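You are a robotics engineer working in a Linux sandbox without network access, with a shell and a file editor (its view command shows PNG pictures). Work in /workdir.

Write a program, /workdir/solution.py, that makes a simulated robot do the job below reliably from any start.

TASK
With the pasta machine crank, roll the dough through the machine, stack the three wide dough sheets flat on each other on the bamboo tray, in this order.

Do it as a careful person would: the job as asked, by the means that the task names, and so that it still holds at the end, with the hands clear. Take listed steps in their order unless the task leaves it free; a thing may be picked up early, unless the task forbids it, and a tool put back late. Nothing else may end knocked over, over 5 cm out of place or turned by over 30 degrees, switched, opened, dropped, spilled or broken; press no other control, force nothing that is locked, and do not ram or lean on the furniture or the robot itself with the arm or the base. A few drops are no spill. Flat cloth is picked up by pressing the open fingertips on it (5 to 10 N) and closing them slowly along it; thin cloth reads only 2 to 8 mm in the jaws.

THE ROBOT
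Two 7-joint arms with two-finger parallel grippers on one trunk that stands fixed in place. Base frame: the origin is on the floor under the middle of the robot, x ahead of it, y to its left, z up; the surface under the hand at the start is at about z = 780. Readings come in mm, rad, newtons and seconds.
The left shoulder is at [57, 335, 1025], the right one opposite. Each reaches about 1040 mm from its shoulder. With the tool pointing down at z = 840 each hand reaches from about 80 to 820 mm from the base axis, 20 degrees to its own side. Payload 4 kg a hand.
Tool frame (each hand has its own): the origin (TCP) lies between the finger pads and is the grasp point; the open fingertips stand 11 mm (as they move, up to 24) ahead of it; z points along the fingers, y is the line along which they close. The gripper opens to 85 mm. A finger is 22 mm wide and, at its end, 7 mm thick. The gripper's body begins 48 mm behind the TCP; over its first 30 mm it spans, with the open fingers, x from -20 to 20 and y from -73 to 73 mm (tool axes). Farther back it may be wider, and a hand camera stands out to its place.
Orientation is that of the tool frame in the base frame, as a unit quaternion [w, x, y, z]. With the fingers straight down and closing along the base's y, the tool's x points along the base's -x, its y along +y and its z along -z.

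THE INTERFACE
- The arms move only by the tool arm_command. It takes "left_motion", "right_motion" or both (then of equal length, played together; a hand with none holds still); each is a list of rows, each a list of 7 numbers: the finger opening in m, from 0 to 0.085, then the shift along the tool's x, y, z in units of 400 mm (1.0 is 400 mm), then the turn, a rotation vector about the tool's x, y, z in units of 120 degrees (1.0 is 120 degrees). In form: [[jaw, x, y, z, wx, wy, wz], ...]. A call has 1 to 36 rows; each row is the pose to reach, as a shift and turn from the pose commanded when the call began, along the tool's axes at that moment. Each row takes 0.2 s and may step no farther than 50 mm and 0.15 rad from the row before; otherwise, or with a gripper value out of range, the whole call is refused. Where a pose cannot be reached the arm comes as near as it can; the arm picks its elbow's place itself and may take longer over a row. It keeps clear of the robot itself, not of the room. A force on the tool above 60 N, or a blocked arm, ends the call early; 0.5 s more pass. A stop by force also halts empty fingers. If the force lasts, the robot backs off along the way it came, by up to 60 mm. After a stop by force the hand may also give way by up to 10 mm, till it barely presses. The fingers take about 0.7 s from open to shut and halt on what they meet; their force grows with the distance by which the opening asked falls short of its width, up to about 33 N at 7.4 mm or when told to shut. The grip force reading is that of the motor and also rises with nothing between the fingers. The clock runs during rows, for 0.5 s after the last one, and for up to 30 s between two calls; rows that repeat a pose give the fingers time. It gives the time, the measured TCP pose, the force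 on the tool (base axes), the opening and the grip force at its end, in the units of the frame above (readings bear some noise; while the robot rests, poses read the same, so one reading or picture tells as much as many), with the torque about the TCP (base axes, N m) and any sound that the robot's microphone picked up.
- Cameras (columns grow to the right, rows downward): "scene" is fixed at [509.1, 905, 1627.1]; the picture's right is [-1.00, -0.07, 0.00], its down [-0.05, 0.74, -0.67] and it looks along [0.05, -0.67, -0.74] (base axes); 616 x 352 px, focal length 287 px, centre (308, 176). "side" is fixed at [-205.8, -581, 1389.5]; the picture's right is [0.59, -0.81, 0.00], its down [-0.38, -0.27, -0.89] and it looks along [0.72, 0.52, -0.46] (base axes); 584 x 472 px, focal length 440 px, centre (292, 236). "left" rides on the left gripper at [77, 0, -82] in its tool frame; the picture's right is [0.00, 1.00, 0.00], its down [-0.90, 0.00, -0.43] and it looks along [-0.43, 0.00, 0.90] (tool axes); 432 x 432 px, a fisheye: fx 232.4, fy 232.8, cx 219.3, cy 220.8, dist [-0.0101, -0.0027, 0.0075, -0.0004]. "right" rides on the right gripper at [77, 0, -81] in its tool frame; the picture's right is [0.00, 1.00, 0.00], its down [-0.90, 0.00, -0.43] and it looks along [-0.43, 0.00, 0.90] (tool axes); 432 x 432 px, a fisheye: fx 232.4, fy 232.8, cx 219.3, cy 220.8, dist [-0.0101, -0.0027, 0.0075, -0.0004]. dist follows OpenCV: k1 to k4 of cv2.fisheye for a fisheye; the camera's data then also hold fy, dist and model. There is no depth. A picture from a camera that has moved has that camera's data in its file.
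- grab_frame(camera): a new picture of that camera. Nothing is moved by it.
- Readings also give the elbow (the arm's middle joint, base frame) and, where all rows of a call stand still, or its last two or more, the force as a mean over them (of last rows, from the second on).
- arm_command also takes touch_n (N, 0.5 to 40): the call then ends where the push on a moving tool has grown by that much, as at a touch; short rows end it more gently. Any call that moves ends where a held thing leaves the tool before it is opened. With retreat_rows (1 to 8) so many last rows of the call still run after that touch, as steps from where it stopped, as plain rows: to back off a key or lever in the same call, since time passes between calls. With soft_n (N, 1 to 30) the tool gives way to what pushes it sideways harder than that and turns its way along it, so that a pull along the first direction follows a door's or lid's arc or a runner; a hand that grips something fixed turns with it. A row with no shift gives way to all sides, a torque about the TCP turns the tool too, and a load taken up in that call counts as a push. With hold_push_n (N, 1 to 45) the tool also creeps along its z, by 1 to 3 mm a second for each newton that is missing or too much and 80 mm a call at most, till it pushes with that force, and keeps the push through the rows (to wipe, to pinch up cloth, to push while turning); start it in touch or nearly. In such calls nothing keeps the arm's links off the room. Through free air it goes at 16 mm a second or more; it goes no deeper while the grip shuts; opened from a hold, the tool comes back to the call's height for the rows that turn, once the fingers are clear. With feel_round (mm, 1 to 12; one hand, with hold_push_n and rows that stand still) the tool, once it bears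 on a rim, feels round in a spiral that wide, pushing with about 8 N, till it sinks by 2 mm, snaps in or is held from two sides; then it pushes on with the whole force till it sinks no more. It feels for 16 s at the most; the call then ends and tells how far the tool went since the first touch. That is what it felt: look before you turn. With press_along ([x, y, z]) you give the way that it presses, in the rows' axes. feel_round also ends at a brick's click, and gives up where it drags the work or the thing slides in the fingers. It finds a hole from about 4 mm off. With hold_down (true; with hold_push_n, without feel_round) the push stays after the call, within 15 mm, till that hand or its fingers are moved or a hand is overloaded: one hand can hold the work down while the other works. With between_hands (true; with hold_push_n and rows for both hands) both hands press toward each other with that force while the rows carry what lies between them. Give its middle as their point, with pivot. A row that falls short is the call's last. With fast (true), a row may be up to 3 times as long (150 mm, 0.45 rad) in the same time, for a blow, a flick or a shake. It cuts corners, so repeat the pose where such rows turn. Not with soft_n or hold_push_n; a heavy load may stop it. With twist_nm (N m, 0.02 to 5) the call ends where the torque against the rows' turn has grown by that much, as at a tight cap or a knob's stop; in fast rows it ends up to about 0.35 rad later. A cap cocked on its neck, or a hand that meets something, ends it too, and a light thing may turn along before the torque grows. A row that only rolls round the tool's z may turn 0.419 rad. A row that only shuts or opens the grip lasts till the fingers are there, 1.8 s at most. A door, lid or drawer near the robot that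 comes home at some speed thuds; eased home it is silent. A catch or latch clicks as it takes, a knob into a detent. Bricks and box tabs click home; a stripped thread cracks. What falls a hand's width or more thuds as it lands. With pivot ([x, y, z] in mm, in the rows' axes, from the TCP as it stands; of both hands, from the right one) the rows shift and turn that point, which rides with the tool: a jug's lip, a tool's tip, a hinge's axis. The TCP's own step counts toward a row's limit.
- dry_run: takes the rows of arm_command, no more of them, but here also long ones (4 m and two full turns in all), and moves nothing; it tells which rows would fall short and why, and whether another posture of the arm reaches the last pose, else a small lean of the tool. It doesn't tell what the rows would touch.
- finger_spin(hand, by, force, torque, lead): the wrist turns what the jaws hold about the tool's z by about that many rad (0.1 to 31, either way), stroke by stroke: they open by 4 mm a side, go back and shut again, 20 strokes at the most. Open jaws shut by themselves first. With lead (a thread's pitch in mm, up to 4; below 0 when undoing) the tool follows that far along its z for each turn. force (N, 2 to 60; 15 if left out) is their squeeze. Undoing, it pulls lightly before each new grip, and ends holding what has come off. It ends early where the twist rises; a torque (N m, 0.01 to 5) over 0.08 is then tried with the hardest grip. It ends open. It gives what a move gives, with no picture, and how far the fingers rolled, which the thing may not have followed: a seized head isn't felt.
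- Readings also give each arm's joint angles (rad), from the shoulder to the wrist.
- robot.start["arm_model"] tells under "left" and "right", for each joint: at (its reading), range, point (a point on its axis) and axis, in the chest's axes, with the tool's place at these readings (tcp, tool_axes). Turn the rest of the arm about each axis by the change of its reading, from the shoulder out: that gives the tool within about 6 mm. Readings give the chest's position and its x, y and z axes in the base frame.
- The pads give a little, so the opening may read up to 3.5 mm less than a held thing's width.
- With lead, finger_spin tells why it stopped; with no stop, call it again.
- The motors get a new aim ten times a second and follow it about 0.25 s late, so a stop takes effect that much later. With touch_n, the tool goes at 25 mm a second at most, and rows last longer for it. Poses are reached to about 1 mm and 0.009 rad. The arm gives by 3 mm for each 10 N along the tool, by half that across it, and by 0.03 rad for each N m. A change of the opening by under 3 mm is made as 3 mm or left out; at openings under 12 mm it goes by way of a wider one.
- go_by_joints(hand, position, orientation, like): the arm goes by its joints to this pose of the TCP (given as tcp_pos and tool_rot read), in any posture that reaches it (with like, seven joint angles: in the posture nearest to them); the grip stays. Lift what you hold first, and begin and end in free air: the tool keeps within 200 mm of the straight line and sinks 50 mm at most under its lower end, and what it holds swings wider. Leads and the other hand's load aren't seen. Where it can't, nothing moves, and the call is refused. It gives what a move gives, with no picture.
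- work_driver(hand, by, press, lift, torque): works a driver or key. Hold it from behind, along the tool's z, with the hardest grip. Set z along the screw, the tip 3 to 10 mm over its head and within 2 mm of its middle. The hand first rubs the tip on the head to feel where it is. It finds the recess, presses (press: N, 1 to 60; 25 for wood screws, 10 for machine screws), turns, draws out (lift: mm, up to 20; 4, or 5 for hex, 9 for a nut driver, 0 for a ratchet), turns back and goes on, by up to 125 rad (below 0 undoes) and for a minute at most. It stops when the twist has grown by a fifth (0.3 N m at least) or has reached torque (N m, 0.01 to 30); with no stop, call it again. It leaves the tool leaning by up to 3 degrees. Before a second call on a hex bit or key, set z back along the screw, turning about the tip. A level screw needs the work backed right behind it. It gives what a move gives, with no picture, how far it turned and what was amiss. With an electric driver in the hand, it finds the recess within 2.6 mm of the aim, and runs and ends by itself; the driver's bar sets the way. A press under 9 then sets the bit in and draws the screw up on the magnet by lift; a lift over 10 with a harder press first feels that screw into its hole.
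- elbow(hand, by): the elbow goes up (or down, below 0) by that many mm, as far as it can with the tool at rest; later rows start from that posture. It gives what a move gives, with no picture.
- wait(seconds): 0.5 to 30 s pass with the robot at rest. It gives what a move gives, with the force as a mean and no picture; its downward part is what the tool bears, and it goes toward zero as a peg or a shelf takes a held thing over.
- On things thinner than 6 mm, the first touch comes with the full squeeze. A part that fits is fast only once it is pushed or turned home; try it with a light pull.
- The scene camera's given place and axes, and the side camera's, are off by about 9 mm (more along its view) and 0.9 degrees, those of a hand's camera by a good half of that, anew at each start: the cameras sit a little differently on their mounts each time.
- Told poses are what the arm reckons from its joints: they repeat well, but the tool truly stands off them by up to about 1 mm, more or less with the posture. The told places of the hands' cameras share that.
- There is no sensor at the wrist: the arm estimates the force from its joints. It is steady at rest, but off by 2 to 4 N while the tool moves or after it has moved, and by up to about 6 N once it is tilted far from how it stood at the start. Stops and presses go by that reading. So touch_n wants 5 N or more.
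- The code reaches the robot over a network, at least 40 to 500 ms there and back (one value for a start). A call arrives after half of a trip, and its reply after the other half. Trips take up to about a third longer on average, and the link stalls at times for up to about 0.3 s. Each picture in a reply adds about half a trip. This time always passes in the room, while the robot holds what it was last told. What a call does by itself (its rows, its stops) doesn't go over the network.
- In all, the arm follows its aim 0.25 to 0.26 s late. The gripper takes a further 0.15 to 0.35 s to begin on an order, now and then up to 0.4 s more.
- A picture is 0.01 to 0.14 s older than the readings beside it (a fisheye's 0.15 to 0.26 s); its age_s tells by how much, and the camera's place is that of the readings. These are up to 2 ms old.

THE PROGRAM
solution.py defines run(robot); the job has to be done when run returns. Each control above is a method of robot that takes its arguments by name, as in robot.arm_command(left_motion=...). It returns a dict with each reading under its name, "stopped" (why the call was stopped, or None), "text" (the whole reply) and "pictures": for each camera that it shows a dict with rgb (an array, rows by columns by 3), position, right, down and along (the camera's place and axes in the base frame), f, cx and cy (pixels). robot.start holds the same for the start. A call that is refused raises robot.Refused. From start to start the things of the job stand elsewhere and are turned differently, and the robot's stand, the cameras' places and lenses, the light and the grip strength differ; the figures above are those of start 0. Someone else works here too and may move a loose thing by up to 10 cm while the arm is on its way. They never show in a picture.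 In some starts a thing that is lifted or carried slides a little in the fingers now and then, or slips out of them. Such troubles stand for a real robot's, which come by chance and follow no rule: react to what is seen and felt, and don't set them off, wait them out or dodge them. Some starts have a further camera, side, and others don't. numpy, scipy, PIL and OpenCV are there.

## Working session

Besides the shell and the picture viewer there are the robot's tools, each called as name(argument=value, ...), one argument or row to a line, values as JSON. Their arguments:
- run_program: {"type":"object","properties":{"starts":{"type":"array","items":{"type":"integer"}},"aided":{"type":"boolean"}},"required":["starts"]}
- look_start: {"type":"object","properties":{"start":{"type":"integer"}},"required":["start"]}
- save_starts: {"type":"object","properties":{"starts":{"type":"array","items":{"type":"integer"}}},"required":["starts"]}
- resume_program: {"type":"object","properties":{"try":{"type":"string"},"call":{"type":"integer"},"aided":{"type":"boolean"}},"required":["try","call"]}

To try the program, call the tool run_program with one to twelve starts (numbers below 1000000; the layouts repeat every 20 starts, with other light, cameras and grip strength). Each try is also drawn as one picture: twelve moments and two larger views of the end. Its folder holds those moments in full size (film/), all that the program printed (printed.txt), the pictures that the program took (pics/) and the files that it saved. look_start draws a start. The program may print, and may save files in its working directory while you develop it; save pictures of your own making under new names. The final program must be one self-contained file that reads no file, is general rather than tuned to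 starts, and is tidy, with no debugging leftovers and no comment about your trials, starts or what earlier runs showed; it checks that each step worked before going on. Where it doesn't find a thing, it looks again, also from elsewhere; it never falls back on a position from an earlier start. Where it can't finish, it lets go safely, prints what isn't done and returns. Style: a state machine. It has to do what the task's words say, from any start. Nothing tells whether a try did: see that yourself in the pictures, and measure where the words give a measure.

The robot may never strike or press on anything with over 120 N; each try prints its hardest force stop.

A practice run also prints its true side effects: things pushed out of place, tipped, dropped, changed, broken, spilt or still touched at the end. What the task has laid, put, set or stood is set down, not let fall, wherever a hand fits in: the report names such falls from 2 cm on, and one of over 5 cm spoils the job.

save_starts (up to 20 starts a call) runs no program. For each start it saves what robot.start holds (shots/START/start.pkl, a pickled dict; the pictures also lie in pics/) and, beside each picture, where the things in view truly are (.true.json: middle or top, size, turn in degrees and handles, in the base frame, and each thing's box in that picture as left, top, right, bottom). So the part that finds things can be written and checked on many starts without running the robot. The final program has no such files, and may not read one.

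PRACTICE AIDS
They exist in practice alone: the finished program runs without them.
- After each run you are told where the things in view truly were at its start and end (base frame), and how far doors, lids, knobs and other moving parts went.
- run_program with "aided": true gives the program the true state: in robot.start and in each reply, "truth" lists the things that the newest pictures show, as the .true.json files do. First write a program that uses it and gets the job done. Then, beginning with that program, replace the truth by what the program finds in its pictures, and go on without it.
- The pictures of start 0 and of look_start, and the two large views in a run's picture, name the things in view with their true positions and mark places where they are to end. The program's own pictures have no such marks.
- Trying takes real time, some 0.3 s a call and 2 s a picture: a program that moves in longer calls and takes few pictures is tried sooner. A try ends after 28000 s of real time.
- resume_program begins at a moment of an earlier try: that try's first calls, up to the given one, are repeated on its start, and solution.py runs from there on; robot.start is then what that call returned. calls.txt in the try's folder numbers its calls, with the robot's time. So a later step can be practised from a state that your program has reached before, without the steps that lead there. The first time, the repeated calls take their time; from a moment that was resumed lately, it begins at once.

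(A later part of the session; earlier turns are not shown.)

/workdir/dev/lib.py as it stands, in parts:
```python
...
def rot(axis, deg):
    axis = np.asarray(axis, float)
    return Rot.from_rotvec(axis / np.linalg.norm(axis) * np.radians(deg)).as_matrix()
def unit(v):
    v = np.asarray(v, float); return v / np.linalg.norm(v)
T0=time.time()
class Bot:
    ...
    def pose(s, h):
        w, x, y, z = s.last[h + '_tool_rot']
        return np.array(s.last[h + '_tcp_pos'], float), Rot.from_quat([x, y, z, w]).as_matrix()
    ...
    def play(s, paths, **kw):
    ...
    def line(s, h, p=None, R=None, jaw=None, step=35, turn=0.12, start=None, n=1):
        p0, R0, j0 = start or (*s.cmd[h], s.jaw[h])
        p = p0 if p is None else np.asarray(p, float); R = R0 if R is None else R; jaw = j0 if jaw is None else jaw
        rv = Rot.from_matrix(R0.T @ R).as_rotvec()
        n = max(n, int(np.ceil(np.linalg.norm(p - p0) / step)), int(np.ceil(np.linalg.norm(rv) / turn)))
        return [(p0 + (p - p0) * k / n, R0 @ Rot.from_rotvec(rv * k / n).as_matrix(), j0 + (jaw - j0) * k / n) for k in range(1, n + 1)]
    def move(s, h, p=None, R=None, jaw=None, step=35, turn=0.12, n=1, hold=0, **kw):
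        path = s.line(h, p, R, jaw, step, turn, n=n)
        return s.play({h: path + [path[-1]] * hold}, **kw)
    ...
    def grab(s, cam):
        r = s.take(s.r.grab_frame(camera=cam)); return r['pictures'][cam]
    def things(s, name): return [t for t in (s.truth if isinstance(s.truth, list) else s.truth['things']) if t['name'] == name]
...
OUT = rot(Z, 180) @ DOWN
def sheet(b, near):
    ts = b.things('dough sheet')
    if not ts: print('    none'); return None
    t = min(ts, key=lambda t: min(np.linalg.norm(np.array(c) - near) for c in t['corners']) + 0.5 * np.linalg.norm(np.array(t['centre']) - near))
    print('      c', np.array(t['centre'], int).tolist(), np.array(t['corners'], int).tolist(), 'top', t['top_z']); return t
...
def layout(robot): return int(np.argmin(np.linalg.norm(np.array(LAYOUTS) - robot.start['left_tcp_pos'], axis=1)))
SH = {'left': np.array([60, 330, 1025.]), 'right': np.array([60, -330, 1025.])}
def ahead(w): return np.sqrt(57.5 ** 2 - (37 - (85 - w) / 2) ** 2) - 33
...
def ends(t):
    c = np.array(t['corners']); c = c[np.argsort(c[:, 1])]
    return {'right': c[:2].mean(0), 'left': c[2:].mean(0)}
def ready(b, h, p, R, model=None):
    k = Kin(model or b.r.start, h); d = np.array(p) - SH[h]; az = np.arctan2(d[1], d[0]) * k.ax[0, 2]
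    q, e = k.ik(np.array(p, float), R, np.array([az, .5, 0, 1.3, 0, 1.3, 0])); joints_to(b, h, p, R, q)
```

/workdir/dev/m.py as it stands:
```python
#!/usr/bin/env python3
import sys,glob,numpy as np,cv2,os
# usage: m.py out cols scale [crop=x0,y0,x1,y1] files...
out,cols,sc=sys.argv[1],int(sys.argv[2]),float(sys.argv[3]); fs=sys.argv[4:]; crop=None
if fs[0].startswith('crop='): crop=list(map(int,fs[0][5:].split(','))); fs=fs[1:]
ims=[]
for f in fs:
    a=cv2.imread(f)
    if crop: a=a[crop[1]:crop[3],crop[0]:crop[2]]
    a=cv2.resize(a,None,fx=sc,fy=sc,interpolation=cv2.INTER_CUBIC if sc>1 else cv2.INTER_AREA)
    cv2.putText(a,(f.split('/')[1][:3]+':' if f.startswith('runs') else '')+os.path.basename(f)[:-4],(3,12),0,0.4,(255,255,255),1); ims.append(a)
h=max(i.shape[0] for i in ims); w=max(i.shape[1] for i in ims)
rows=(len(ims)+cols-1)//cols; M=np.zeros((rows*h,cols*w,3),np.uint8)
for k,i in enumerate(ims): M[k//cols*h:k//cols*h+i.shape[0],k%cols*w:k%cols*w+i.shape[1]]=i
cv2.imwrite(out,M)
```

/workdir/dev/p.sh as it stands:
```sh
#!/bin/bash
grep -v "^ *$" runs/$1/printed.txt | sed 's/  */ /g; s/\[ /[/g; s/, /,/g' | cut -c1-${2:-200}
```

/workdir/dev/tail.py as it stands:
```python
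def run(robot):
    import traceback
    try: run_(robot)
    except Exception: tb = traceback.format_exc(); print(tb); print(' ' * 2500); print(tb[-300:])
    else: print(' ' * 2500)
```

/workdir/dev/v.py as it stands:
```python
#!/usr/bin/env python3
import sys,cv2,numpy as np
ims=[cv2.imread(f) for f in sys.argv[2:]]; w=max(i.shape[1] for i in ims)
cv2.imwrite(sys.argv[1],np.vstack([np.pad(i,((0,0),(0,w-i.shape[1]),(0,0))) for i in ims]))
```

```bash
cd /workdir; cat dev/e5.py; for r in 008_start1 008_start14 008_start16 008_start2; do echo == $r; dev/p.sh $r 150 | head -24; done
```

```text
def run(robot):
    b = Bot(robot); h = 'right'
    sx = robot.start['pictures']['side']['position'][0]
    mode = 'drag' if sx < -600 else 'along' if sx > -350 else 'across'
    c = np.array(min(b.things('dough sheet'), key=lambda t: t['centre'][0])['centre'])
    print(mode)
    def st(tag, *cams):
        b.show(h, tag)
        for c in cams: b.grab(c)
        t = min(b.things('dough sheet'), key=lambda t: t['centre'][0])
        return sheet(b, np.array(t['centre']))
    b.move(h, [550, c[1] + 50, 1000], rot(Z, -90 if b.last['right_joint angles'][6] > 0 else 90) @ DOWN, turn=.145)
    p = c + ([0, 85, 0] if mode == 'drag' else [0, 0, 0]); R = OUT if mode != 'across' else b.cmd[h][1]; z = R[:, 2]; w = 30
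    b.move(h, p - z * 32, R, w, turn=.145); st('above', h)
    b.move(h, p - z * 12, R, touch_n=5, step=2)
    b.move(h, jaw=3, n=6, hold=1, hold_push_n=6); st('pinch', h)
    g = b.cmd[h][0]
    b.move(h, g + [0, 0, 14], step=8); b.sync(h); t = st('lift1')
    if mode == 'drag':
        b.move(h, g + [0, 25, 8], step=6); st('d1')
        b.move(h, g + [0, 50, 8], step=6); st('d2', h)
        b.move(h, g + [-50, 70, 8], step=6); st('d3', h)
        b.move(h, g + [-120, 70, 6], step=6); st('d4', h)
    else:
        b.move(h, g + [0, 0, 60], step=10); st('lift2', 'side')
        b.move(h, g + [0, 0, 130], step=10); st('lift3', 'side', h)
        b.take(robot.wait(seconds=4)); st('wait', 'side')
        b.move(h, g + [0, 0, 60], step=10); st('down1', 'side')
        b.move(h, g + [0, 0, 30], step=10); st('down2', 'side')
        b.move(h, g + [0, 0, 10], step=10); st('down3', 'side', h)
    b.move(h, jaw=16); st('open')
    b.move(h, b.cmd[h][0] + [0, 0, 60]); st('up', h)
== 008_start1
{'w': 40,'depth': 22,'gap': 4,'lean': 12,'skew': 0,'press': 0}
left z [0.23,-0.2,-0.95] y [0.0,0.98,-0.2] [676. -181.5 780.5] [676. -206.5 780.5]
right z [0.0,0.21,-0.98] y [0.0,-0.98,-0.21] [669. -381.5 780.5] [669. -356.5 780.5]
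[above] wall=4 t=5.8 p=[497.8 63.4 1045.5] dp=[0. 0. 0.] F=[-0.8,-0.5,2.8] w=39.5 g=0.0 left hand out of reach,approached as far as the arm can: row 1
Traceback (most recent call last):
 File "solution.py",line 153,in run
 try: run_(robot)
 ~~~~^^^^^^^
 File "solution.py",line 134,in run_
 p = tcp(ini,w); b.move(h,p - [0,0,8],touch_n=5,step=1.5); dz = b.pose(h)[0][2] - p[2]; print(' touch dz',round(dz,1),b.last[h + '_wrist_force'],bool(
 ~~~~~~^^^^^^^^^^^^^^^^^^^^^^^^^^^^^^^^^^^^^^^
 File "solution.py",line 48,in move
 return s.play({h: path + [path[-1]] * hold},**kw)
 ~~~~~~^^^^^^^^^^^^^^^^^^^^^^^^^^^^^^^^^^^^^
 File "solution.py",line 34,in play
 r = s.take(s.r.arm_command(**{h + '_motion': s.rows(h,v[i:i + 36]) for h,v in paths.items()},**kw))
 ~~~~~~~~~~~~~~~^^^^^^^^^^^^^^^^^^^^^^^^^^^^^^^^^^^^^^^^^^^^^^^^^^^^^^^^^^^^^^^^^^^^^^^^^^^
== 008_start14
{'w': 26,'depth': 15,'gap': 3.5,'lean': 4,'skew': 1,'press': 0}
left z [0.18,-0.24,-0.95] y [0.65,0.76,-0.07] [696.6 -175.1 780.5] [676. -199. 780.5]
right z [0.0,0.07,-1.0] y [0.0,-1.0,-0.07] [669. -381.5 780.5] [669. -363.5 780.5]
[above] wall=4 t=6.4 p=[496.6 72. 1062.6] dp=[0. 0. 0.] F=[-0.4,0.6,-0.5] w=25.7 g=0.1 left hand out of reach,approached as far as the arm can: row 1 
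Traceback (most recent call last):
 File "solution.py",line 153,in run
 try: run_(robot)
 ~~~~^^^^^^^
 File "solution.py",line 134,in run_
 p = tcp(ini,w); b.move(h,p - [0,0,8],touch_n=5,step=1.5); dz = b.pose(h)[0][2] - p[2]; print(' touch dz',round(dz,1),b.last[h + '_wrist_force'],bool(
 ~~~~~~^^^^^^^^^^^^^^^^^^^^^^^^^^^^^^^^^^^^^^^
 File "solution.py",line 48,in move
 return s.play({h: path + [path[-1]] * hold},**kw)
 ~~~~~~^^^^^^^^^^^^^^^^^^^^^^^^^^^^^^^^^^^^^
 File "solution.py",line 34,in play
 r = s.take(s.r.arm_command(**{h + '_motion': s.rows(h,v[i:i + 36]) for h,v in paths.items()},**kw))
 ~~~~~~~~~~~~~~~^^^^^^^^^^^^^^^^^^^^^^^^^^^^^^^^^^^^^^^^^^^^^^^^^^^^^^^^^^^^^^^^^^^^^^^^^^^
== 008_start16
{'w': 40,'depth': 16,'gap': 4,'lean': 0,'skew': 1,'press': 5}
left z [0.22,-0.19,-0.96] y [0.65,0.76,-0.0] [697.5 -175.6 780.5] [676. -200.5 780.5]
right z [0.0,0.0,-1.0] y [0.0,-1.0,0.0] [669. -381.5 780.5] [669. -362.5 780.5]
[above] wall=4 t=6.1 p=[496.8 68.3 1063.8] dp=[0. 0. 0.] F=[0.9,1.7,4.1] w=40.0 g=0.1 left hand out of reach,approached as far as the arm can: row 1 (
Traceback (most recent call last):
 File "solution.py",line 153,in run
 try: run_(robot)
 ~~~~^^^^^^^
 File "solution.py",line 134,in run_
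 p = tcp(ini,w); b.move(h,p - [0,0,8],touch_n=5,step=1.5); dz = b.pose(h)[0][2] - p[2]; print(' touch dz',round(dz,1),b.last[h + '_wrist_force'],bool(
 ~~~~~~^^^^^^^^^^^^^^^^^^^^^^^^^^^^^^^^^^^^^^^
 File "solution.py",line 48,in move
 return s.play({h: path + [path[-1]] * hold},**kw)
 ~~~~~~^^^^^^^^^^^^^^^^^^^^^^^^^^^^^^^^^^^^^
 File "solution.py",line 34,in play
 r = s.take(s.r.arm_command(**{h + '_motion': s.rows(h,v[i:i + 36]) for h,v in paths.items()},**kw))
 ~~~~~~~~~~~~~~~^^^^^^^^^^^^^^^^^^^^^^^^^^^^^^^^^^^^^^^^^^^^^^^^^^^^^^^^^^^^^^^^^^^^^^^^^^^
== 008_start2
{'w': 36,'depth': 20,'gap': 4,'lean': 4,'skew': 1,'press': 0}
left z [0.18,-0.25,-0.95] y [0.66,0.75,-0.07] [701.2 -175.6 780.5] [676. -204.5 780.5]
right z [0.0,0.07,-1.0] y [0.0,-1.0,-0.07] [669. -381.5 780.5] [669. -358.5 780.5]
[above] wall=4 t=5.7 p=[498.6 64.4 1055.5] dp=[0. 0. 0.] F=[-0.2,2.4,-0.5] w=36.5 g=0.0 left hand out of reach,approached as far as the arm can: row 1
Traceback (most recent call last):
 File "solution.py",line 153,in run
 try: run_(robot)
 ~~~~^^^^^^^
 File "solution.py",line 134,in run_
 p = tcp(ini,w); b.move(h,p - [0,0,8],touch_n=5,step=1.5); dz = b.pose(h)[0][2] - p[2]; print(' touch dz',round(dz,1),b.last[h + '_wrist_force'],bool(
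 ~~~~~~^^^^^^^^^^^^^^^^^^^^^^^^^^^^^^^^^^^^^^^
 File "solution.py",line 48,in move
 return s.play({h: path + [path[-1]] * hold},**kw)
 ~~~~~~^^^^^^^^^^^^^^^^^^^^^^^^^^^^^^^^^^^^^
 File "solution.py",line 34,in play
 r = s.take(s.r.arm_command(**{h + '_motion': s.rows(h,v[i:i + 36]) for h,v in paths.items()},**kw))
 ~~~~~~~~~~~~~~~^^^^^^^^^^^^^^^^^^^^^^^^^^^^^^^^^^^^^^^^^^^^^^^^^^^^^^^^^^^^^^^^^^^^^^^^^^^
```

```bash
cd /workdir; for r in 006_start1 007_start16 007_start18 007_start2; do echo == $r; dev/p.sh $r 400 | sed 's/dp=.*w=/w=/; s/right joints.*//; s/stop=.*//' | cut -c1-150 | head -30; done
```

```text
== 006_start1
[above] wall=7 t=7.9 p=[675.9 -199.4 813.9] w=34.4 g=0.1 
 c [676,-285,782] [[703,-182,781],[649,-191,781],[636,-373,782],[702,-380,781]] top 783.0
[touch] wall=13 t=10.2 p=[676.7 -199.8 805.4] w=34.4 g=0.4 stopped in row 8 (right hand): the force on the tool changed by as much as was asked; the c
 c [676,-285,782] [[703,-181,781],[649,-191,781],[636,-373,782],[702,-380,781]] top 783.0
[pinch] wall=31 t=13.7 p=[676.7 -200.5 805.3] w=2.5 g=5.1 
 c [676,-284,782] [[712,-193,790],[643,-192,780],[636,-373,782],[702,-380,781]] top 797.0
[lift1] wall=40 t=15.2 p=[675.8 -209.6 831.5] w=2.0 g=4.3 
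 c [676,-286,788] [[712,-203,815],[642,-201,805],[636,-373,782],[702,-380,781]] top 823.0
[lift2] wall=51 t=17.7 p=[676.8 -271.8 935.6] w=2.0 g=3.9 
 c [676,-308,833] [[714,-266,918],[642,-264,910],[636,-373,782],[702,-380,781]] top 929.0
[lift3] wall=59 t=20.3 p=[677.4 -362.5 1053.6] w=2.0 g=3.6 
 c [678,-361,892] [[715,-357,1032],[650,-350,849],[638,-374,791],[701,-386,784]] top 1048.0
[lift4] wall=65 t=21.9 p=[647.6 -361.8 1115.2] w=2.0 g=3.3 
 c [668,-344,879] [[706,-344,797],[648,-313,820],[616,-360,1087],[703,-383,781]] top 1113.0
[wait] wall=76 t=24.7 p=[647.8 -361.9 1114.8] w=2.0 g=3.5 
 c [663,-341,865] [[710,-338,787],[652,-293,808],[614,-356,1084],[695,-385,782]] top 1114.0
[wait] wall=86 t=27.4 p=[647.8 -362. 1114.8] w=1.7 g=2.8 
 c [661,-343,860] [[709,-339,789],[647,-297,793],[616,-361,1087],[703,-383,781]] top 1115.0
== 007_start16
drag
[above] wall=5 t=5.7 p=[676.2 -199.7 813.3] w=29.9 g=0.0 
 c [676,-285,782] [[703,-182,781],[649,-191,781],[636,-373,782],[702,-380,781]] top 783.0
[pinch] wall=20 t=11.2 p=[676.1 -200.1 806.4] w=2.5 g=4.7 
 c [676,-284,782] [[708,-188,781],[646,-189,781],[636,-373,782],[702,-380,781]] top 789.0
[lift1] wall=28 t=12.6 p=[675.3 -199.5 817.2] w=2.2 g=3.4 
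 c [676,-283,783] [[708,-187,792],[645,-188,791],[636,-373,782],[702,-380,781]] top 801.0
[d1] wall=33 t=14.3 p=[676. -175.8 814.2] w=2.2 g=3.2 
 c [675,-274,782] [[706,-161,788],[645,-166,785],[636,-373,782],[702,-380,781]] top 799.0
[d2] wall=37 t=16.1 p=[676.3 -150.1 814.2] w=2.2 g=3.3 
 c [675,-268,782] [[706,-137,788],[645,-141,785],[636,-373,782],[702,-380,781]] top 799.0
[d3] wall=45 t=18.9 p=[626.9 -130.4 814.2] w=2.2 g=2.6 
 c [663,-262,782] [[702,-380,781],[656,-116,790],[596,-121,786],[636,-373,782]] top 799.0
[d4] wall=56 t=22.3 p=[556.4 -130.2 812.5] w=1.4 g=3.0 
 c [646,-263,782] [[702,-380,781],[587,-116,791],[525,-121,786],[655,-385,783]] top 798.0
[open] wall=63 t=23.9 p=[556.7 -130.4 812.5] w=15.8 g=0.1 
 c [647,-263,782] [[702,-380,781],[591,-117,790],[531,-125,785],[655,-385,783]] top 798.0
[up] wall=65 t=25.1 p=[556.6 -130.6 872.6] w=15.5 g=0.1 
 c [647,-263,782] [[702,-380,781],[592,-117,789],[531,-125,785],[655,-385,783]] top 798.0
== 007_start18
across
[above] wall=4 t=5.5 p=[676.6 -384.7 814.1] w=30.4 g=0.0 
 c [676,-385,782] [[703,-281,781],[649,-291,781],[636,-473,782],[702,-480,781]] top 783.0
[pinch] wall=23 t=12.6 p=[677. -385. 807.2] w=1.7 g=0.1 
 c [677,-384,782] [[703,-280,781],[655,-286,780],[636,-473,782],[702,-480,781]] top 789.0
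[lift1] wall=35 t=14.5 p=[675.9 -384.6 817. ] w=2.0 g=0.0 
 c [677,-385,785] [[703,-280,781],[655,-287,780],[636,-473,782],[702,-480,781]] top 800.0
[lift2] wall=48 t=16.6 p=[677. -385.4 868.4] w=2.0 g=0.0 
 c [682,-386,813] [[713,-302,785],[666,-311,783],[641,-458,788],[706,-462,785]] top 851.0
[lift3] wall=64 t=19.7 p=[677.5 -385.2 938.1] w=1.7 g=0.1 
 c [683,-385,872] [[719,-354,848],[662,-354,839],[644,-417,833],[711,-415,829]] top 920.0
[wait] wall=96 t=25.8 p=[677.5 -385. 937.7] w=1.7 g=0.0 
 c [682,-385,870] [[717,-356,844],[660,-355,837],[643,-415,830],[710,-414,826]] top 920.0
[down1] wall=113 t=28.8 p=[677.7 -385.1 867.1] w=2.0 g=0.1 
 c [679,-383,811] [[716,-339,801],[666,-339,802],[641,-413,804],[701,-432,796]] top 850.0
[down2] wall=124 t=31.0 p=[677.2 -385.6 837.9] w=2.0 g=0.0 
 c [678,-383,796] [[718,-334,793],[666,-332,791],[645,-423,792],[696,-447,790]] top 821.0
[down3] wall=137 t=33.0 p=[677.4 -385.5 817.4] w=2.0 g=0.1 
 c [678,-383,788] [[718,-336,794],[663,-331,786],[642,-424,787],[698,-447,784]] top 801.0
[open] wall=151 t=35.8 p=[677. -385.2 817.6] w=16.5 g=0.0 
 c [677,-383,788] [[718,-338,789],[663,-331,785],[642,-424,787],[698,-447,784]] top 802.0
[up] wall=160 t=37.2 p=[676.9 -385.3 877.7] w=16.5 g=0.0 
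 c [678,-383,824] [[718,-354,824],[662,-345,820],[636,-405,822],[703,-419,804]] top 862.0
== 007_start2
along
[above] wall=5 t=5.7 p=[675.4 -284.8 813.7] w=30.5 g=0.1 
 c [676,-285,782] [[703,-182,781],[649,-191,781],[636,-373,782],[702,-380,781]] top 783.0
[pinch] wall=29 t=11.7 p=[677.4 -285. 806.2] w=1.7 g=0.0 
 c [676,-286,782] [[703,-183,781],[654,-189,780],[636,-373,782],[702,-380,781]] top 788.0
[lift1] wall=44 t=12.9 p=[675.4 -285.2 815.9] w=1.7 g=0.2 
 c [675,-286,784] [[703,-183,781],[654,-189,780],[636,-373,782],[702,-380,781]] top 798.0
[lift2] wall=58 t=14.7 p=[677.2 -284.4 867. ] w=1.7 g=0.1 
 c [677,-285,811] [[701,-201,783],[649,-213,785],[639,-354,788],[703,-362,785]] top 849.0
[lift3] wall=82 t=16.8 p=[677.3 -284.9 936.1] w=1.7 g=0.0 
 c [677,-285,866] [[705,-262,845],[647,-260,833],[641,-304,830],[707,-314,822]] top 918.0
[wait] wall=123 t=21.6 p=[677.5 -284.9 936.6] w=1.7 g=0.1 
 c [677,-285,862] [[704,-265,840],[646,-264,828],[642,-299,825],[707,-309,835]] top 918.0
[down1] wall=135 t=23.7 p=[677.8 -285.2 866.2] w=1.7 g=0.1 
 c [677,-284,809] [[707,-250,801],[654,-240,797],[650,-323,800],[705,-322,798]] top 848.0
[down2] wall=144 t=25.0 p=[677.1 -285.3 836.2] w=1.7 g=0.0 
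 c [677,-284,795] [[708,-243,792],[652,-235,791],[645,-326,789],[701,-332,793]] top 818.0
[down3] wall=151 t=26.2 p=[677.6 -284.7 816.2] w=1.7 g=0.0 
 c [677,-283,787] [[706,-238,790],[650,-232,787],[648,-332,788],[704,-331,787]] top 799.0
[open] wall=162 t=27.6 p=[677.5 -284.8 816.5] w=16.3 g=0.1 
 c [677,-284,787] [[706,-238,790],[650,-232,787],[648,-332,788],[704,-331,788]] top 800.0
[up] wall=169 t=28.6 p=[677.2 -284.6 876.2] w=16.3 g=0.1 
 c [677,-283,819] [[712,-256,819],[652,-250,807],[643,-307,814],[701,-317,811]] top 860.0
```

```bash
cd /workdir; ls runs/006_start1/pics runs/009_start2/pics runs/007_start16/pics| tr '\n' ' ' | sed 's/[0-9a-z_.]*json //g'; cat dev/z.py
```

```text
runs/006_start1/pics: 000_left.png 000_right.png 000_scene.png 000_side.png 004_right.png 008_right.png 010_right.png 015_right.png 016_side.png 020_side.png  runs/007_start16/pics: 000_left.png 000_right.png 000_scene.png 000_side.png 004_right.png 008_right.png 012_right.png 015_right.png 018_right.png 021_right.png  runs/009_start2/pics: 000_left.png 000_right.png 000_scene.png 000_side.png 012_left.png 013_right.png 015_left.png 016_right.png 021_left.png 022_right.png #!/usr/bin/env python3
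# usage: z.py out cols size x,y,z half_mm files... : crop around a 3D point
import sys,json,numpy as np,cv2,os
out,cols,size=sys.argv[1],int(sys.argv[2]),int(sys.argv[3]); P=np.array(sys.argv[4].split(','),float); half=float(sys.argv[5]); ims=[]
for f in sys.argv[6:]:
    c=json.load(open(f[:-4]+'.json')); a=cv2.imread(f); o=np.array(c['position']); A=np.array([c['right'],c['down'],c['along']])
    v=(P-o)/np.linalg.norm(P-o); r=np.cross(A[1],v); r/=np.linalg.norm(r); d=np.cross(v,r)
    u=np.linspace(-half,half,size); Q=(P+u[None,:,None]*r+u[:,None,None]*d-o)@A.T
    if 'dist' in c:
        rr=np.hypot(Q[...,0],Q[...,1]); th=np.arctan2(rr,Q[...,2]); k=c['dist']; s=th*(1+k[0]*th**2+k[1]*th**4+k[2]*th**6+k[3]*th**8)/rr
    else: s=1/Q[...,2]
    a=cv2.remap(a,(c['cx']+c['f']*s*Q[...,0]).astype('f4'),(c['cy']+c['f']*s*Q[...,1]).astype('f4'),cv2.INTER_CUBIC)
    cv2.putText(a,f.split('/')[1][4:]+':'+os.path.basename(f)[:-4],(3,12),0,0.4,(255,255,255),1); ims.append(a)
rows=(len(ims)+cols-1)//cols; M=np.zeros((rows*size,cols*size,3),np.uint8)
for k,i in enumerate(ims): M[k//cols*size:(k//cols+1)*size,k%cols*size:(k%cols+1)*size]=i
cv2.imwrite(out,M)
```

```bash
cd /workdir; python3 dev/z.py dev/a.png 4 400 660,-360,930 180 runs/006_start1/pics/016_side.png runs/006_start1/pics/020_side.png; python3 dev/m.py dev/b.png 4 2 crop=120,180,320,380 runs/006_start1/pics/{008,010,015}_right.png runs/007_start16/pics/{008,021}_right.png runs/009_start2/pics/{013,016,022}_right.png; python3 dev/v.py dev/c.png dev/a.png dev/b.png
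```

```text
(no output)
```

View /workdir/dev/c.png

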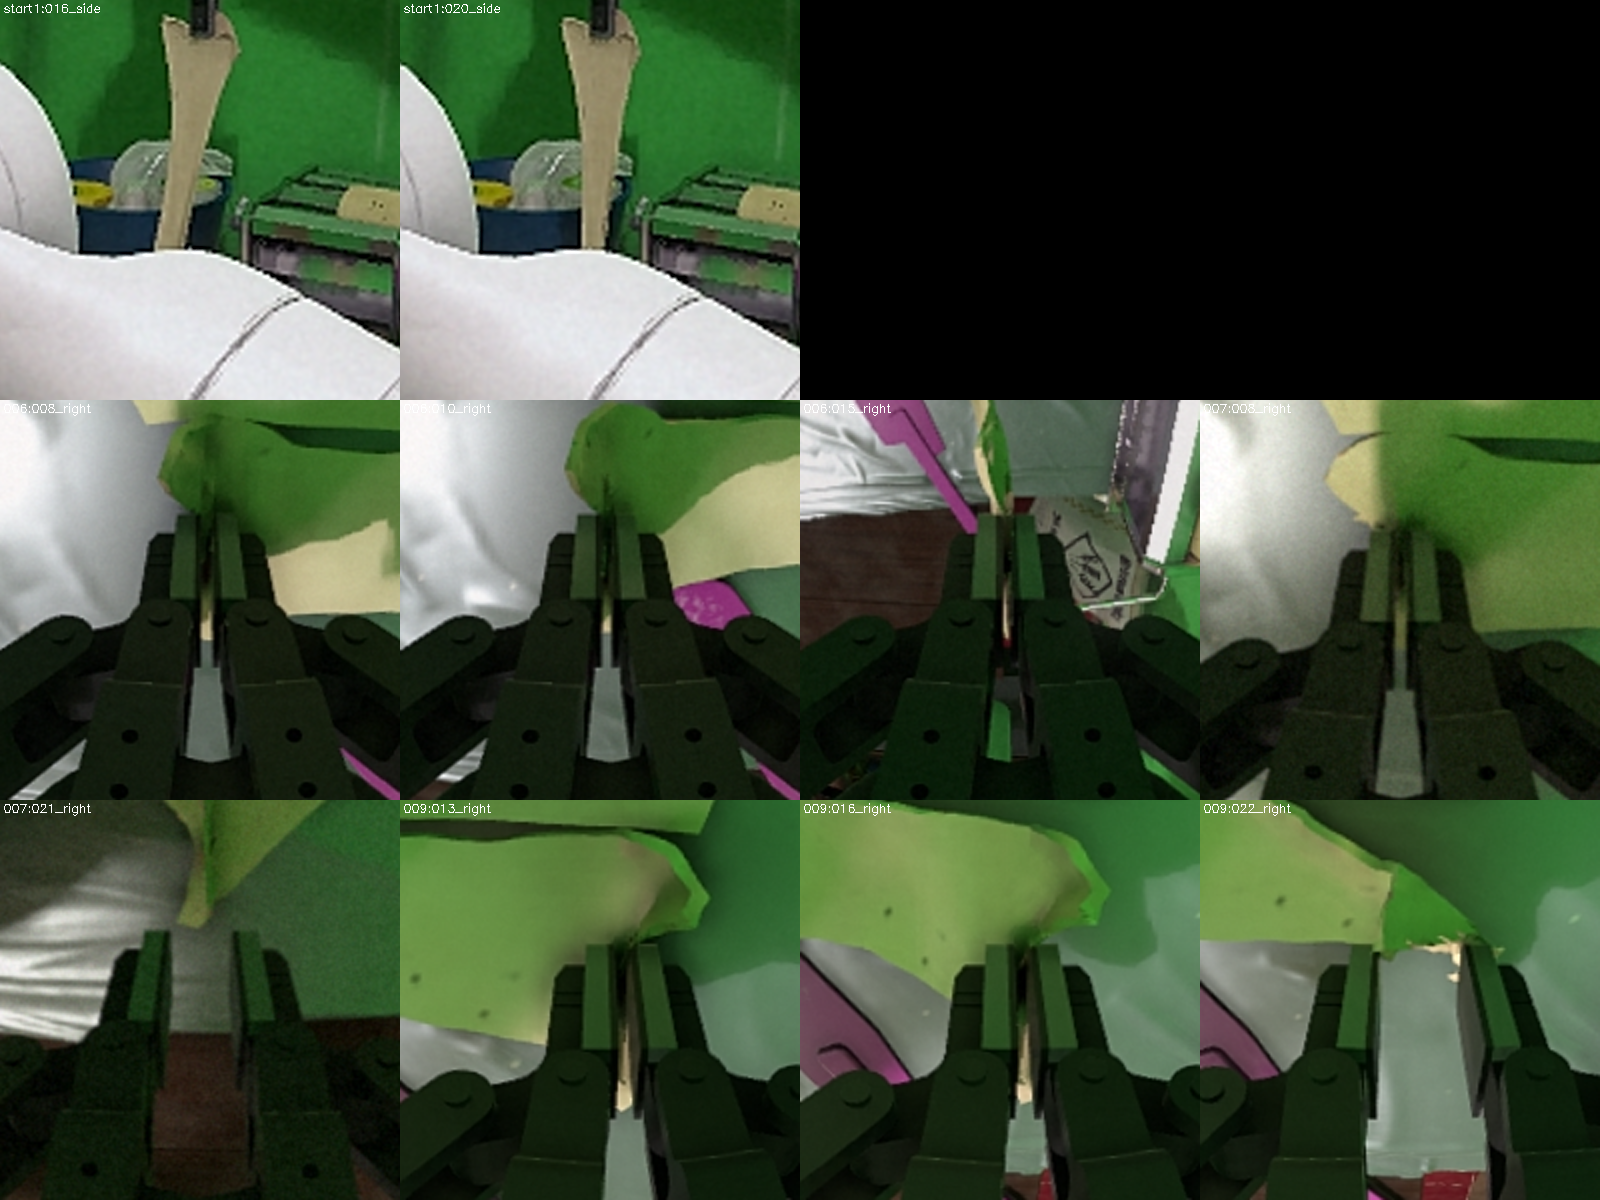

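```bash
cd /workdir; cat >> dev/lib.py <<'EOF'

def reachable(h, tip, R, reach=724):
    rad = unit((tip - SH[h]) * [1, 1, 0])
    for a in np.arange(0, 70, 0.25):
        Q = rot(np.cross(rad, Z), a) @ R
        if np.linalg.norm(tip - 334 * Q[:, 2] - SH[h]) <= reach: break
    return Q
def at(tip, R, w): return (np.asarray(tip, float) - R[:, 2] * ahead(w), R, w)
def drop(R, w): return 11 * abs(R[2, 0]) + (w / 2 + 7) * abs(R[2, 1])
def tipof(b, h):
    p, R = b.pose(h); return p + R[:, 2] * ahead(b.last[h + '_grip_width'])
def brief(b, h, tag):
    l = b.last; x = '|'.join(x for x in l['text'].split('\n') if not x.startswith(('time', 'left_', 'right_', 'chest', 'pictures', 'truth', 'right joints', 'left joints', 'stopped in row')))[:110]
    print(f"[{h[0]} {tag}] {time.time()-T0:.0f}s t={l['time']} tip={tipof(b, h)} F={l[h + '_wrist_force']} w={l[h + '_grip_width']} g={l[h + '_grasp_force']} {x}", flush=True)
def goto(b, goals, step=35, turn=.13, **kw):
    n = max(len(b.line(h, *g, step=step, turn=turn)) for h, g in goals.items())
    return b.play({h: b.line(h, *g, step=step, turn=turn, n=n) for h, g in goals.items()}, **kw)
def through(b, keys, step=35, turn=.13, **kw):
    paths = {h: [] for h in keys[0]}
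    for goals in keys:
        st = {h: (v[-1] if v else None) for h, v in paths.items()}
        n = max(len(b.line(h, *g, step=step, turn=turn, start=st[h])) for h, g in goals.items())
        for h, g in goals.items(): paths[h] += b.line(h, *g, step=step, turn=turn, n=n, start=st[h])
    return b.play(paths, **kw)
EOF
cat > dev/e7.py <<'EOF'
def pinch(b, e, o, v):
    h = 'right'; w = v['w']; tip = (e - o * v['depth']) * [1, 1, 0] + Z * 780
    R = reachable(h, tip + Z * 15, OUT, 729)
    through(b, [{h: at(tip + Z * 45, reachable(h, tip + Z * 45, OUT), w)}, {h: at(tip + Z * (8 + drop(R, w)), R, w)}], step=25)
    b.move(h, at(tip - Z * 6, R, w)[0], R, touch_n=5, step=2); brief(b, h, 'touch')
    b.move(h, jaw=v['gap'], n=6, hold=1, hold_push_n=v['press']); brief(b, h, 'pinch')
    return tip, R
def run_(robot):
    b = Bot(robot); v = dict(w=36, depth=14, gap=3, press=6)
    sheets = sorted(b.things('dough sheet'), key=lambda t: t['centre'][0]); tray = b.things('bamboo tray')[0]
    HS = ('left', 'right'); S = {'left': 1, 'right': -1}
    T = rot(Z, tray['yaw'] + 90); corner = np.array(tray['centre']) + T @ [-210, -175, 0]; corner[2] = 790
    home = np.array([540, 120, 1000.])
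    ready(b, 'left', [520, 150, 1030], rot(Z, -30) @ OUT); ready(b, 'right', [560, -330, 1030], OUT)
    for i, t in enumerate(sheets):
        E = ends(t); c = np.array(t['centre'])
        tl, R = pinch(b, E['left'], Y, v)
        goto(b, {'right': at(tl + Z * (9 + drop(R, 3)), R, v['gap'])}, step=5); brief(b, 'right', 'raised')
        b.move('right', jaw=18)
        goto(b, {'right': at(tl + [-15, 0, 45], R, 18)}, step=15); b.grab('right')
        if sheet(b, c)['top_z'] > 812: print('STUCK'); return
        tr, RR = pinch(b, E['right'], -Y, v)
        goto(b, {'right': at(tr + Z * (5 + drop(RR, 3)), RR, v['gap'])}, step=5); brief(b, 'right', 'raised')
        h = 'left'; z = reachable(h, tl + Z * 25, OUT)[:, 2]; x = unit(np.cross(-Y, z)); RL = np.column_stack([x, np.cross(z, x), z])
        y = unit(np.cross(z, X)); RL = np.column_stack([np.cross(y, z), y, z]); print(RL.T.round(2).tolist())
        tl = tl - X * 10 * abs(RL[2, 0])
        low = lambda w, up=0: at(tl + Z * (drop(RL, w) + 1 + up), RL, w)
        through(b, [{h: at(tl - z * 60 + [-30, 20, 110], RL, 28)}, {h: at(tl - z * 50, RL, 28)}]); goto(b, {h: low(28)}, step=10); brief(b, h, 'astride'); b.grab(h)
        b.play({h: [low(w, 1) for w in (24, 20, 16, 12, 8)] + [low(v['gap'])] * 3}); brief(b, h, 'grip')
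        G = {'left': RL, 'right': RR}; mid = (tl + tr) / 2; half = np.linalg.norm(tl - tr) / 2; u0 = unit(tl - tr)
        def both(c, yaw, hs, lean, w=v['gap'], up={'left': 0, 'right': 0}):
            Q = rot(Z, yaw); out = {}
            for h in HS:
                tip = c + S[h] * hs * (Q @ u0); R = reachable(h, tip, Q @ rot(X, -S[h] * lean[h]) @ G[h])
                out[h] = at(tip + Z * (drop(R, 3) + up[h]), R, w)
            return out
        bl = np.degrees(np.arctan2(-z[1], -z[2])); L = lambda f, b=20: {'left': f * (b - bl), 'right': f * b}
        prof = [(12, 2), (25, 7), (40, 15), (55, 25), (70, 33)]
        through(b, [both(mid + Z * zz, 0, half - d, L(zz / 70)) for zz, d in prof] + [both(mid + [-20, 0, 110], 0, half - 33, L(1))], step=15)
        for h in HS: brief(b, h, 'lifted')
        b.grab('left'); b.grab('side' if 'side' in robot.start['pictures'] else 'scene'); s = sheet(b, mid + Z * 80)
        if min(k[2] for k in s['corners']) < 800: print('LOST'); return
        yaw = -25; goal = corner + T @ [55, 60, 2 * i] + rot(Z, yaw) @ Y * 82; yaw -= np.degrees(np.arctan2(-u0[0], u0[1]))
        way = [([400, mid[1] + 60, 890], 0), ([400, min(goal[1], mid[1] + 480), 890], yaw), ([goal[0], goal[1], 915], yaw)]
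        through(b, [both(np.array(p, float), a, half - 33, L(1)) for p, a in way], step=40)
        for h in HS: brief(b, h, 'carried')
        sheet(b, goal + Z * 80)
        through(b, [both(goal + Z * zz, yaw, half - d, L(1, 30)) for zz, d in prof[::-1] + [(3, -2)]], step=12)
        for h in HS: brief(b, h, 'laid'); b.grab(h)
        sheet(b, goal)
        through(b, [both(goal + Z * 6, yaw, half + 2, L(1, 30), 16)] * 3 + [both(goal + Z * 12, yaw, half + 25, L(1, 30), 16), both(goal + Z * 60, yaw, half + 35, L(1, 30), 16)], step=12)
        for h in HS: brief(b, h, 'free'); b.grab(h)
        if sheet(b, goal)['top_z'] > 825: print('STUCK'); return
        through(b, [{'left': at([goal[0] - 30, goal[1], 950], OUT, 85), 'right': at([450, 0, 1000], OUT, 40)}]); b.grab('left')
        through(b, [{'left': at(home, OUT, 40), 'right': at([600, -250, 950], OUT, 40)}])
EOF
cat dev/lib.py dev/e7.py dev/tail.py > solution.py; python3 -c "import ast;ast.parse(open('solution.py').read())"
```

```text
(no output)
```

run_program(
  starts=[2],
  aided=true,
)

```text
start 2: the program ran to its end; ended at 33 s after 9 calls; force stops 0; side effects: dough sheet is still touched; picture: runs/010_start2/film.png
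truly, at the start (base frame, mm): pasta machine crank middle [503.0, -495.0, 871.0], turned to -0.0 degrees (shut 0.0, open 360.0); flattened dough piece middle [532.0, -547.0, 901.0]; dough sheet middle [804.0, -276.0, 782.0]; dough sheet middle [740.0, -286.0, 782.0]; dough sheet middle [676.0, -285.0, 782.0]; bamboo tray middle [645.0, 463.0, 796.0], turned -94.0 degrees; purple spatula middle [522.0, -296.0, 784.0], turned -151.0 degrees; dough lump middle [616.0, 74.0, 827.0]; floury dough bowl middle [608.0, 58.0, 827.0], turned -90.0 degrees; plain roller middle [566.0, -548.0, 880.0], turned to -0.0 degrees (shut 0.0, open 360.0); thickness dial middle [668.0, -536.0, 880.0], turned to 45.0 degrees (shut 0.0, open 270.0); left wide noodle roller middle [563.0, -600.0, 887.0], turned to 0.0 degrees (shut 0.0, open 360.0); right wide noodle roller middle [562.0, -617.0, 887.0], turned to 0.0 degrees (shut 0.0, open 360.0); left fine noodle roller middle [561.0, -635.0, 887.0], turned to 0.0 degrees (shut 0.0, open 360.0); right fine noodle roller middle [560.0, -652.0, 887.0], turned to 0.0 degrees (shut 0.0, open 360.0); dough ball middle [797.0, 105.0, 797.0]
truly, at the end (base frame, mm): pasta machine crank middle [503.0, -495.0, 871.0], turned to -0.0 degrees (shut 0.0, open 360.0); flattened dough piece middle [532.0, -547.0, 901.0]; dough sheet middle [804.0, -276.0, 782.0]; dough sheet middle [740.0, -286.0, 782.0]; dough sheet middle [668.0, -282.0, 795.0]; bamboo tray middle [645.0, 463.0, 796.0], turned -94.0 degrees; purple spatula middle [522.0, -296.0, 784.0], turned -151.0 degrees; dough ball middle [864.0, -93.0, 795.0]; dough lump middle [616.0, 74.0, 827.0]; floury dough bowl middle [608.0, 58.0, 827.0], turned -90.0 degrees; dough ball middle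 [862.0, -39.0, 795.0]; dough ball middle [910.0, -85.0, 795.0]; dough ball middle [867.0, 9.0, 797.0]; dough ball middle [909.0, -37.0, 796.0]; dough ball middle [811.0, 57.0, 797.0]; dough ball middle [859.0, 54.0, 795.0]
truly, parts that move: pasta machine crank turns from 0 (shut) to 360 (open) degrees: -0 at the start, -0 to -0 on the way, -0 at the end; plain roller turns from 0 (shut) to 360 (open) degrees: -0 at the start, -0 to -0 on the way, -0 at the end; thickness dial turns from 0 (shut) to 270 (open) degrees: 45 at the start, 45 to 45 on the way, 45 at the end; left wide noodle roller turns from 0 (shut) to 360 (open) degrees: 0 at the start, 0 to 0 on the way, 0 at the end; right wide noodle roller turns from 0 (shut) to 360 (open) degrees: 0 at the start, 0 to 0 on the way, 0 at the end; left fine noodle roller turns from 0 (shut) to 360 (open) degrees: 0 at the start, 0 to 0 on the way, 0 at the end; right fine noodle roller turns from 0 (shut) to 360 (open) degrees: 0 at the start, 0 to 0 on the way, 0 at the end
```

```bash
cd /workdir; dev/p.sh 010_start2; ls runs/010_start2/pics runs/010_start2/film | tr '\n' ' '; python3 dev/m.py dev/b.png 1 2.5 crop=70,100,370,400 runs/010_start2/pics/00[1-9]_right.png
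```

```text
[joints] wall=7 t=7.5 p=[520. 150.4 1030.3] dp=[0. 0.4 0.3] F=[0.8,-2.5,1.9] w=85.2 g=0.0 
[0.361,0.459,-0.01,1.312,0.0,1.372,0.157] [236.0,269.2,1402.0]
[joints] wall=14 t=15.4 p=[560.4 -329.8 1029.8] dp=[0.4 0.2 -0.2] F=[0.0,-0.1,1.0] w=85.2 g=0.1 
[-0.003,0.475,0.002,1.286,-0.002,1.382,0.003] [252.1,-336.1,1399.1]
[r touch] 23s t=20.4 tip=[676.8 -200.6 782.1] F=[-0.9,-0.7,2.0] w=36.5 g=0.4 
[r pinch] 51s t=25.0 tip=[676.9 -199.4 782.1] F=[0.0,1.5,5.9] w=2.4 g=1.1 
[r raised] 59s t=26.0 tip=[674.9 -201.9 785.4] F=[0.5,0.8,0.0] w=2.4 g=0.9 
 c [668,-282,795] [[702,-380,781],[682,-174,822],[632,-195,832],[636,-373,782]] top 833.0
STUCK
runs/010_start2/film: 00_0s.png 01_0s.png 02_8s.png 03_8s.png 04_15s.png 05_15s.png 06_25s.png 07_25s.png 08_32s.png 09_32s.png 10_33s.png 11_33s.png  runs/010_start2/pics: 000_left.json 000_left.png 000_right.json 000_right.png 000_scene.json 000_scene.png 000_side.json 000_side.png 013_right.json 013_right.png [ WARN:0@0.015] global loadsave.cpp:275 findDecoder imread_('runs/010_start2/pics/00[1-9]_right.png'): can't open/read file: check file path/integrity
Traceback (most recent call last):
  File "/workdir/dev/m.py", line 9, in <module>
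    if crop: a=a[crop[1]:crop[3],crop[0]:crop[2]]
               ~^^^^^^^^^^^^^^^^^^^^^^^^^^^^^^^^^
TypeError: 'NoneType' object is not subscriptable
```

View /workdir/dev/b.png

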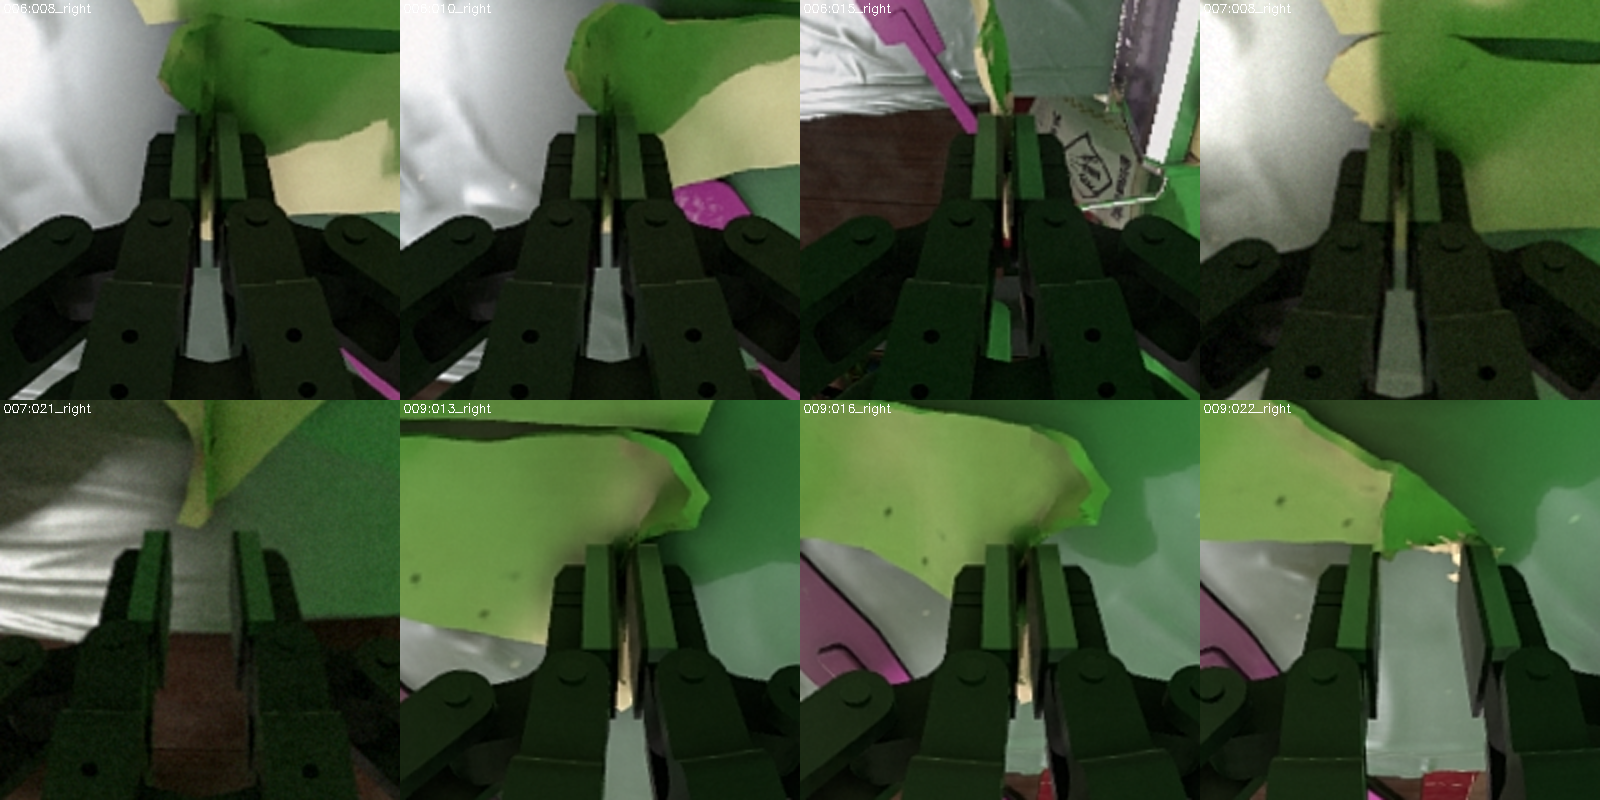

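```bash
cd /workdir; python3 dev/m.py dev/b.png 1 3 crop=110,170,330,370 runs/010_start2/pics/013_right.png; cat runs/010_start2/calls.txt | cut -c1-200
```

```text
1 7.5 s go_by_joints
2 15.4 s go_by_joints
3 18.6 s arm_command
4 20.4 s arm_command
5 25.0 s arm_command
6 26.0 s arm_command
7 31.6 s arm_command
8 32.8 s arm_command
9 32.9 s grab_frame
```

View /workdir/dev/b.png

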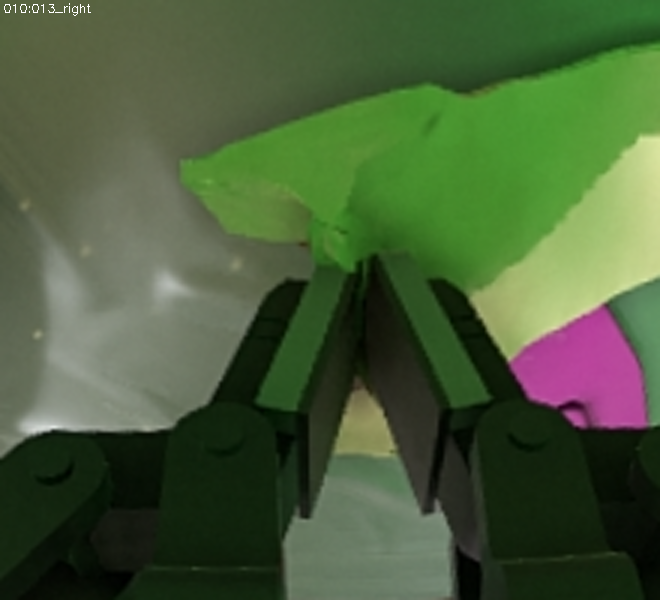

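```bash
cd /workdir; cat > dev/e8.py <<'EOF'
# o0,o1: outer pad start/end (mm outside the edge), w: start opening
V = dict(A=dict(o0=-8, o1=-31, w=50, lean=0, press=6), B=dict(o0=-8, o1=-40, w=36, lean=0, press=6),
         C=dict(o0=-8, o1=-38, w=40, lean=5, press=6), D=dict(o0=4, o1=-14, w=30, lean=7, press=6),
         E=dict(o0=4, o1=-26, w=38, lean=7, press=6), F=dict(o0=-8, o1=-41, w=70, lean=0, press=6),
         G=dict(o0=-8, o1=-38, w=40, lean=15, press=6), H=dict(o0=4, o1=-10, w=24, lean=7, press=6))
PLAN = {1: 'ABCDEF', 4: 'CDEFGH', 6: 'EGHABC', 11: 'DHBGAE', 12: 'GFAHCD', 13: 'BEFCHG'}
def site(b, t, side, name):
    h = 'right'; v = V[name]; o = Y if side == 'left' else -Y; e = ends(t)[side] * [1, 1, 0] + Z * 780; c = np.array(t['centre']); w0 = v['w']
    R = reachable(h, e + Z * 20, rot(np.cross(Z, o), v['lean']) @ OUT, 729); y = R[:, 1] * np.sign(R[:, 1] @ o)
    def pose(s, w, up=0): return at(e + o * s - y * w / 2 + Z * (up + drop(R, 0)), R, w)
    def st(tag):
        l = b.last; s = min(b.things('dough sheet'), key=lambda k: abs(k['centre'][0] - c[0])); k = np.array(s['corners']); k = k[np.argsort(-k @ o)[:2]]; k = k[np.argsort(k[:, 0])]
        print(f"  {tag}: z={tipof(b, h)[2]-780:.1f} F={l[h + '_wrist_force'][2]} w={l[h + '_grip_width']} g={l[h + '_grasp_force']} top={s['top_z']-780:.0f} cor={[(int((q - e) @ o), int(q[2] - 780)) for q in k]}", flush=True); return s['top_z'] - 780
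    print(name, int(c[0]), side, v, f'{time.time()-T0:.0f}s')
    through(b, [{h: at(e + Z * 45 - o * 20, reachable(h, e + Z * 45, OUT), w0)}, {h: pose(v['o0'], w0, 7)}], step=25)
    b.move(h, pose(v['o0'], w0, -6)[0], R, touch_n=5, step=2); dz = b.pose(h)[0][2] - pose(v['o0'], w0)[0][2]
    n = int((w0 - 8) / 3.1); S = lambda w: v['o0'] + (v['o1'] - v['o0']) * (w0 - w) / (w0 - 4)
    b.play({h: [pose(S(w), w, dz) for w in np.r_[np.linspace(w0, 8, n + 1)[1:], 8]]}, hold_push_n=v['press'])
    top = st('at8'); b.grab(h)
    if top >= 11:
        b.play({h: [pose(v['o1'], 2, dz + 2)] * 2}); st('shut')
        goto(b, {h: pose(v['o1'] - 4, 2, 30)}, step=8); st('lift')
        goto(b, {h: pose(v['o1'], 2, 6)}, step=8)
    b.play({h: [pose(v['o1'] + 6, 16, 6)] * 2})
    goto(b, {h: pose(v['o1'] + 6, 16, 36)}, step=12); top = st('free'); b.grab(h)
    if top > 32:
        goto(b, {h: pose(v['o1'] + 6, 16, 10)}, step=12); goto(b, {h: pose(v['o1'] + 30, 40, 10)}, step=6); goto(b, {h: pose(v['o1'] + 30, 40, 36)}, step=12); top = st('again'); b.grab(h)
    return top <= 32
def run_(robot):
    b = Bot(robot); plan = PLAN[layout(robot)]
    sheets = sorted(b.things('dough sheet'), key=lambda t: t['centre'][0])
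    ready(b, 'right', [560, -330, 1030], OUT)
    for i, name in enumerate(plan):
        if not site(b, sheets[i // 2], ('left', 'right')[i % 2], name): print('STUCK'); return
EOF
cat dev/lib.py dev/e8.py dev/tail.py > solution.py
```

```text
(no output)
```

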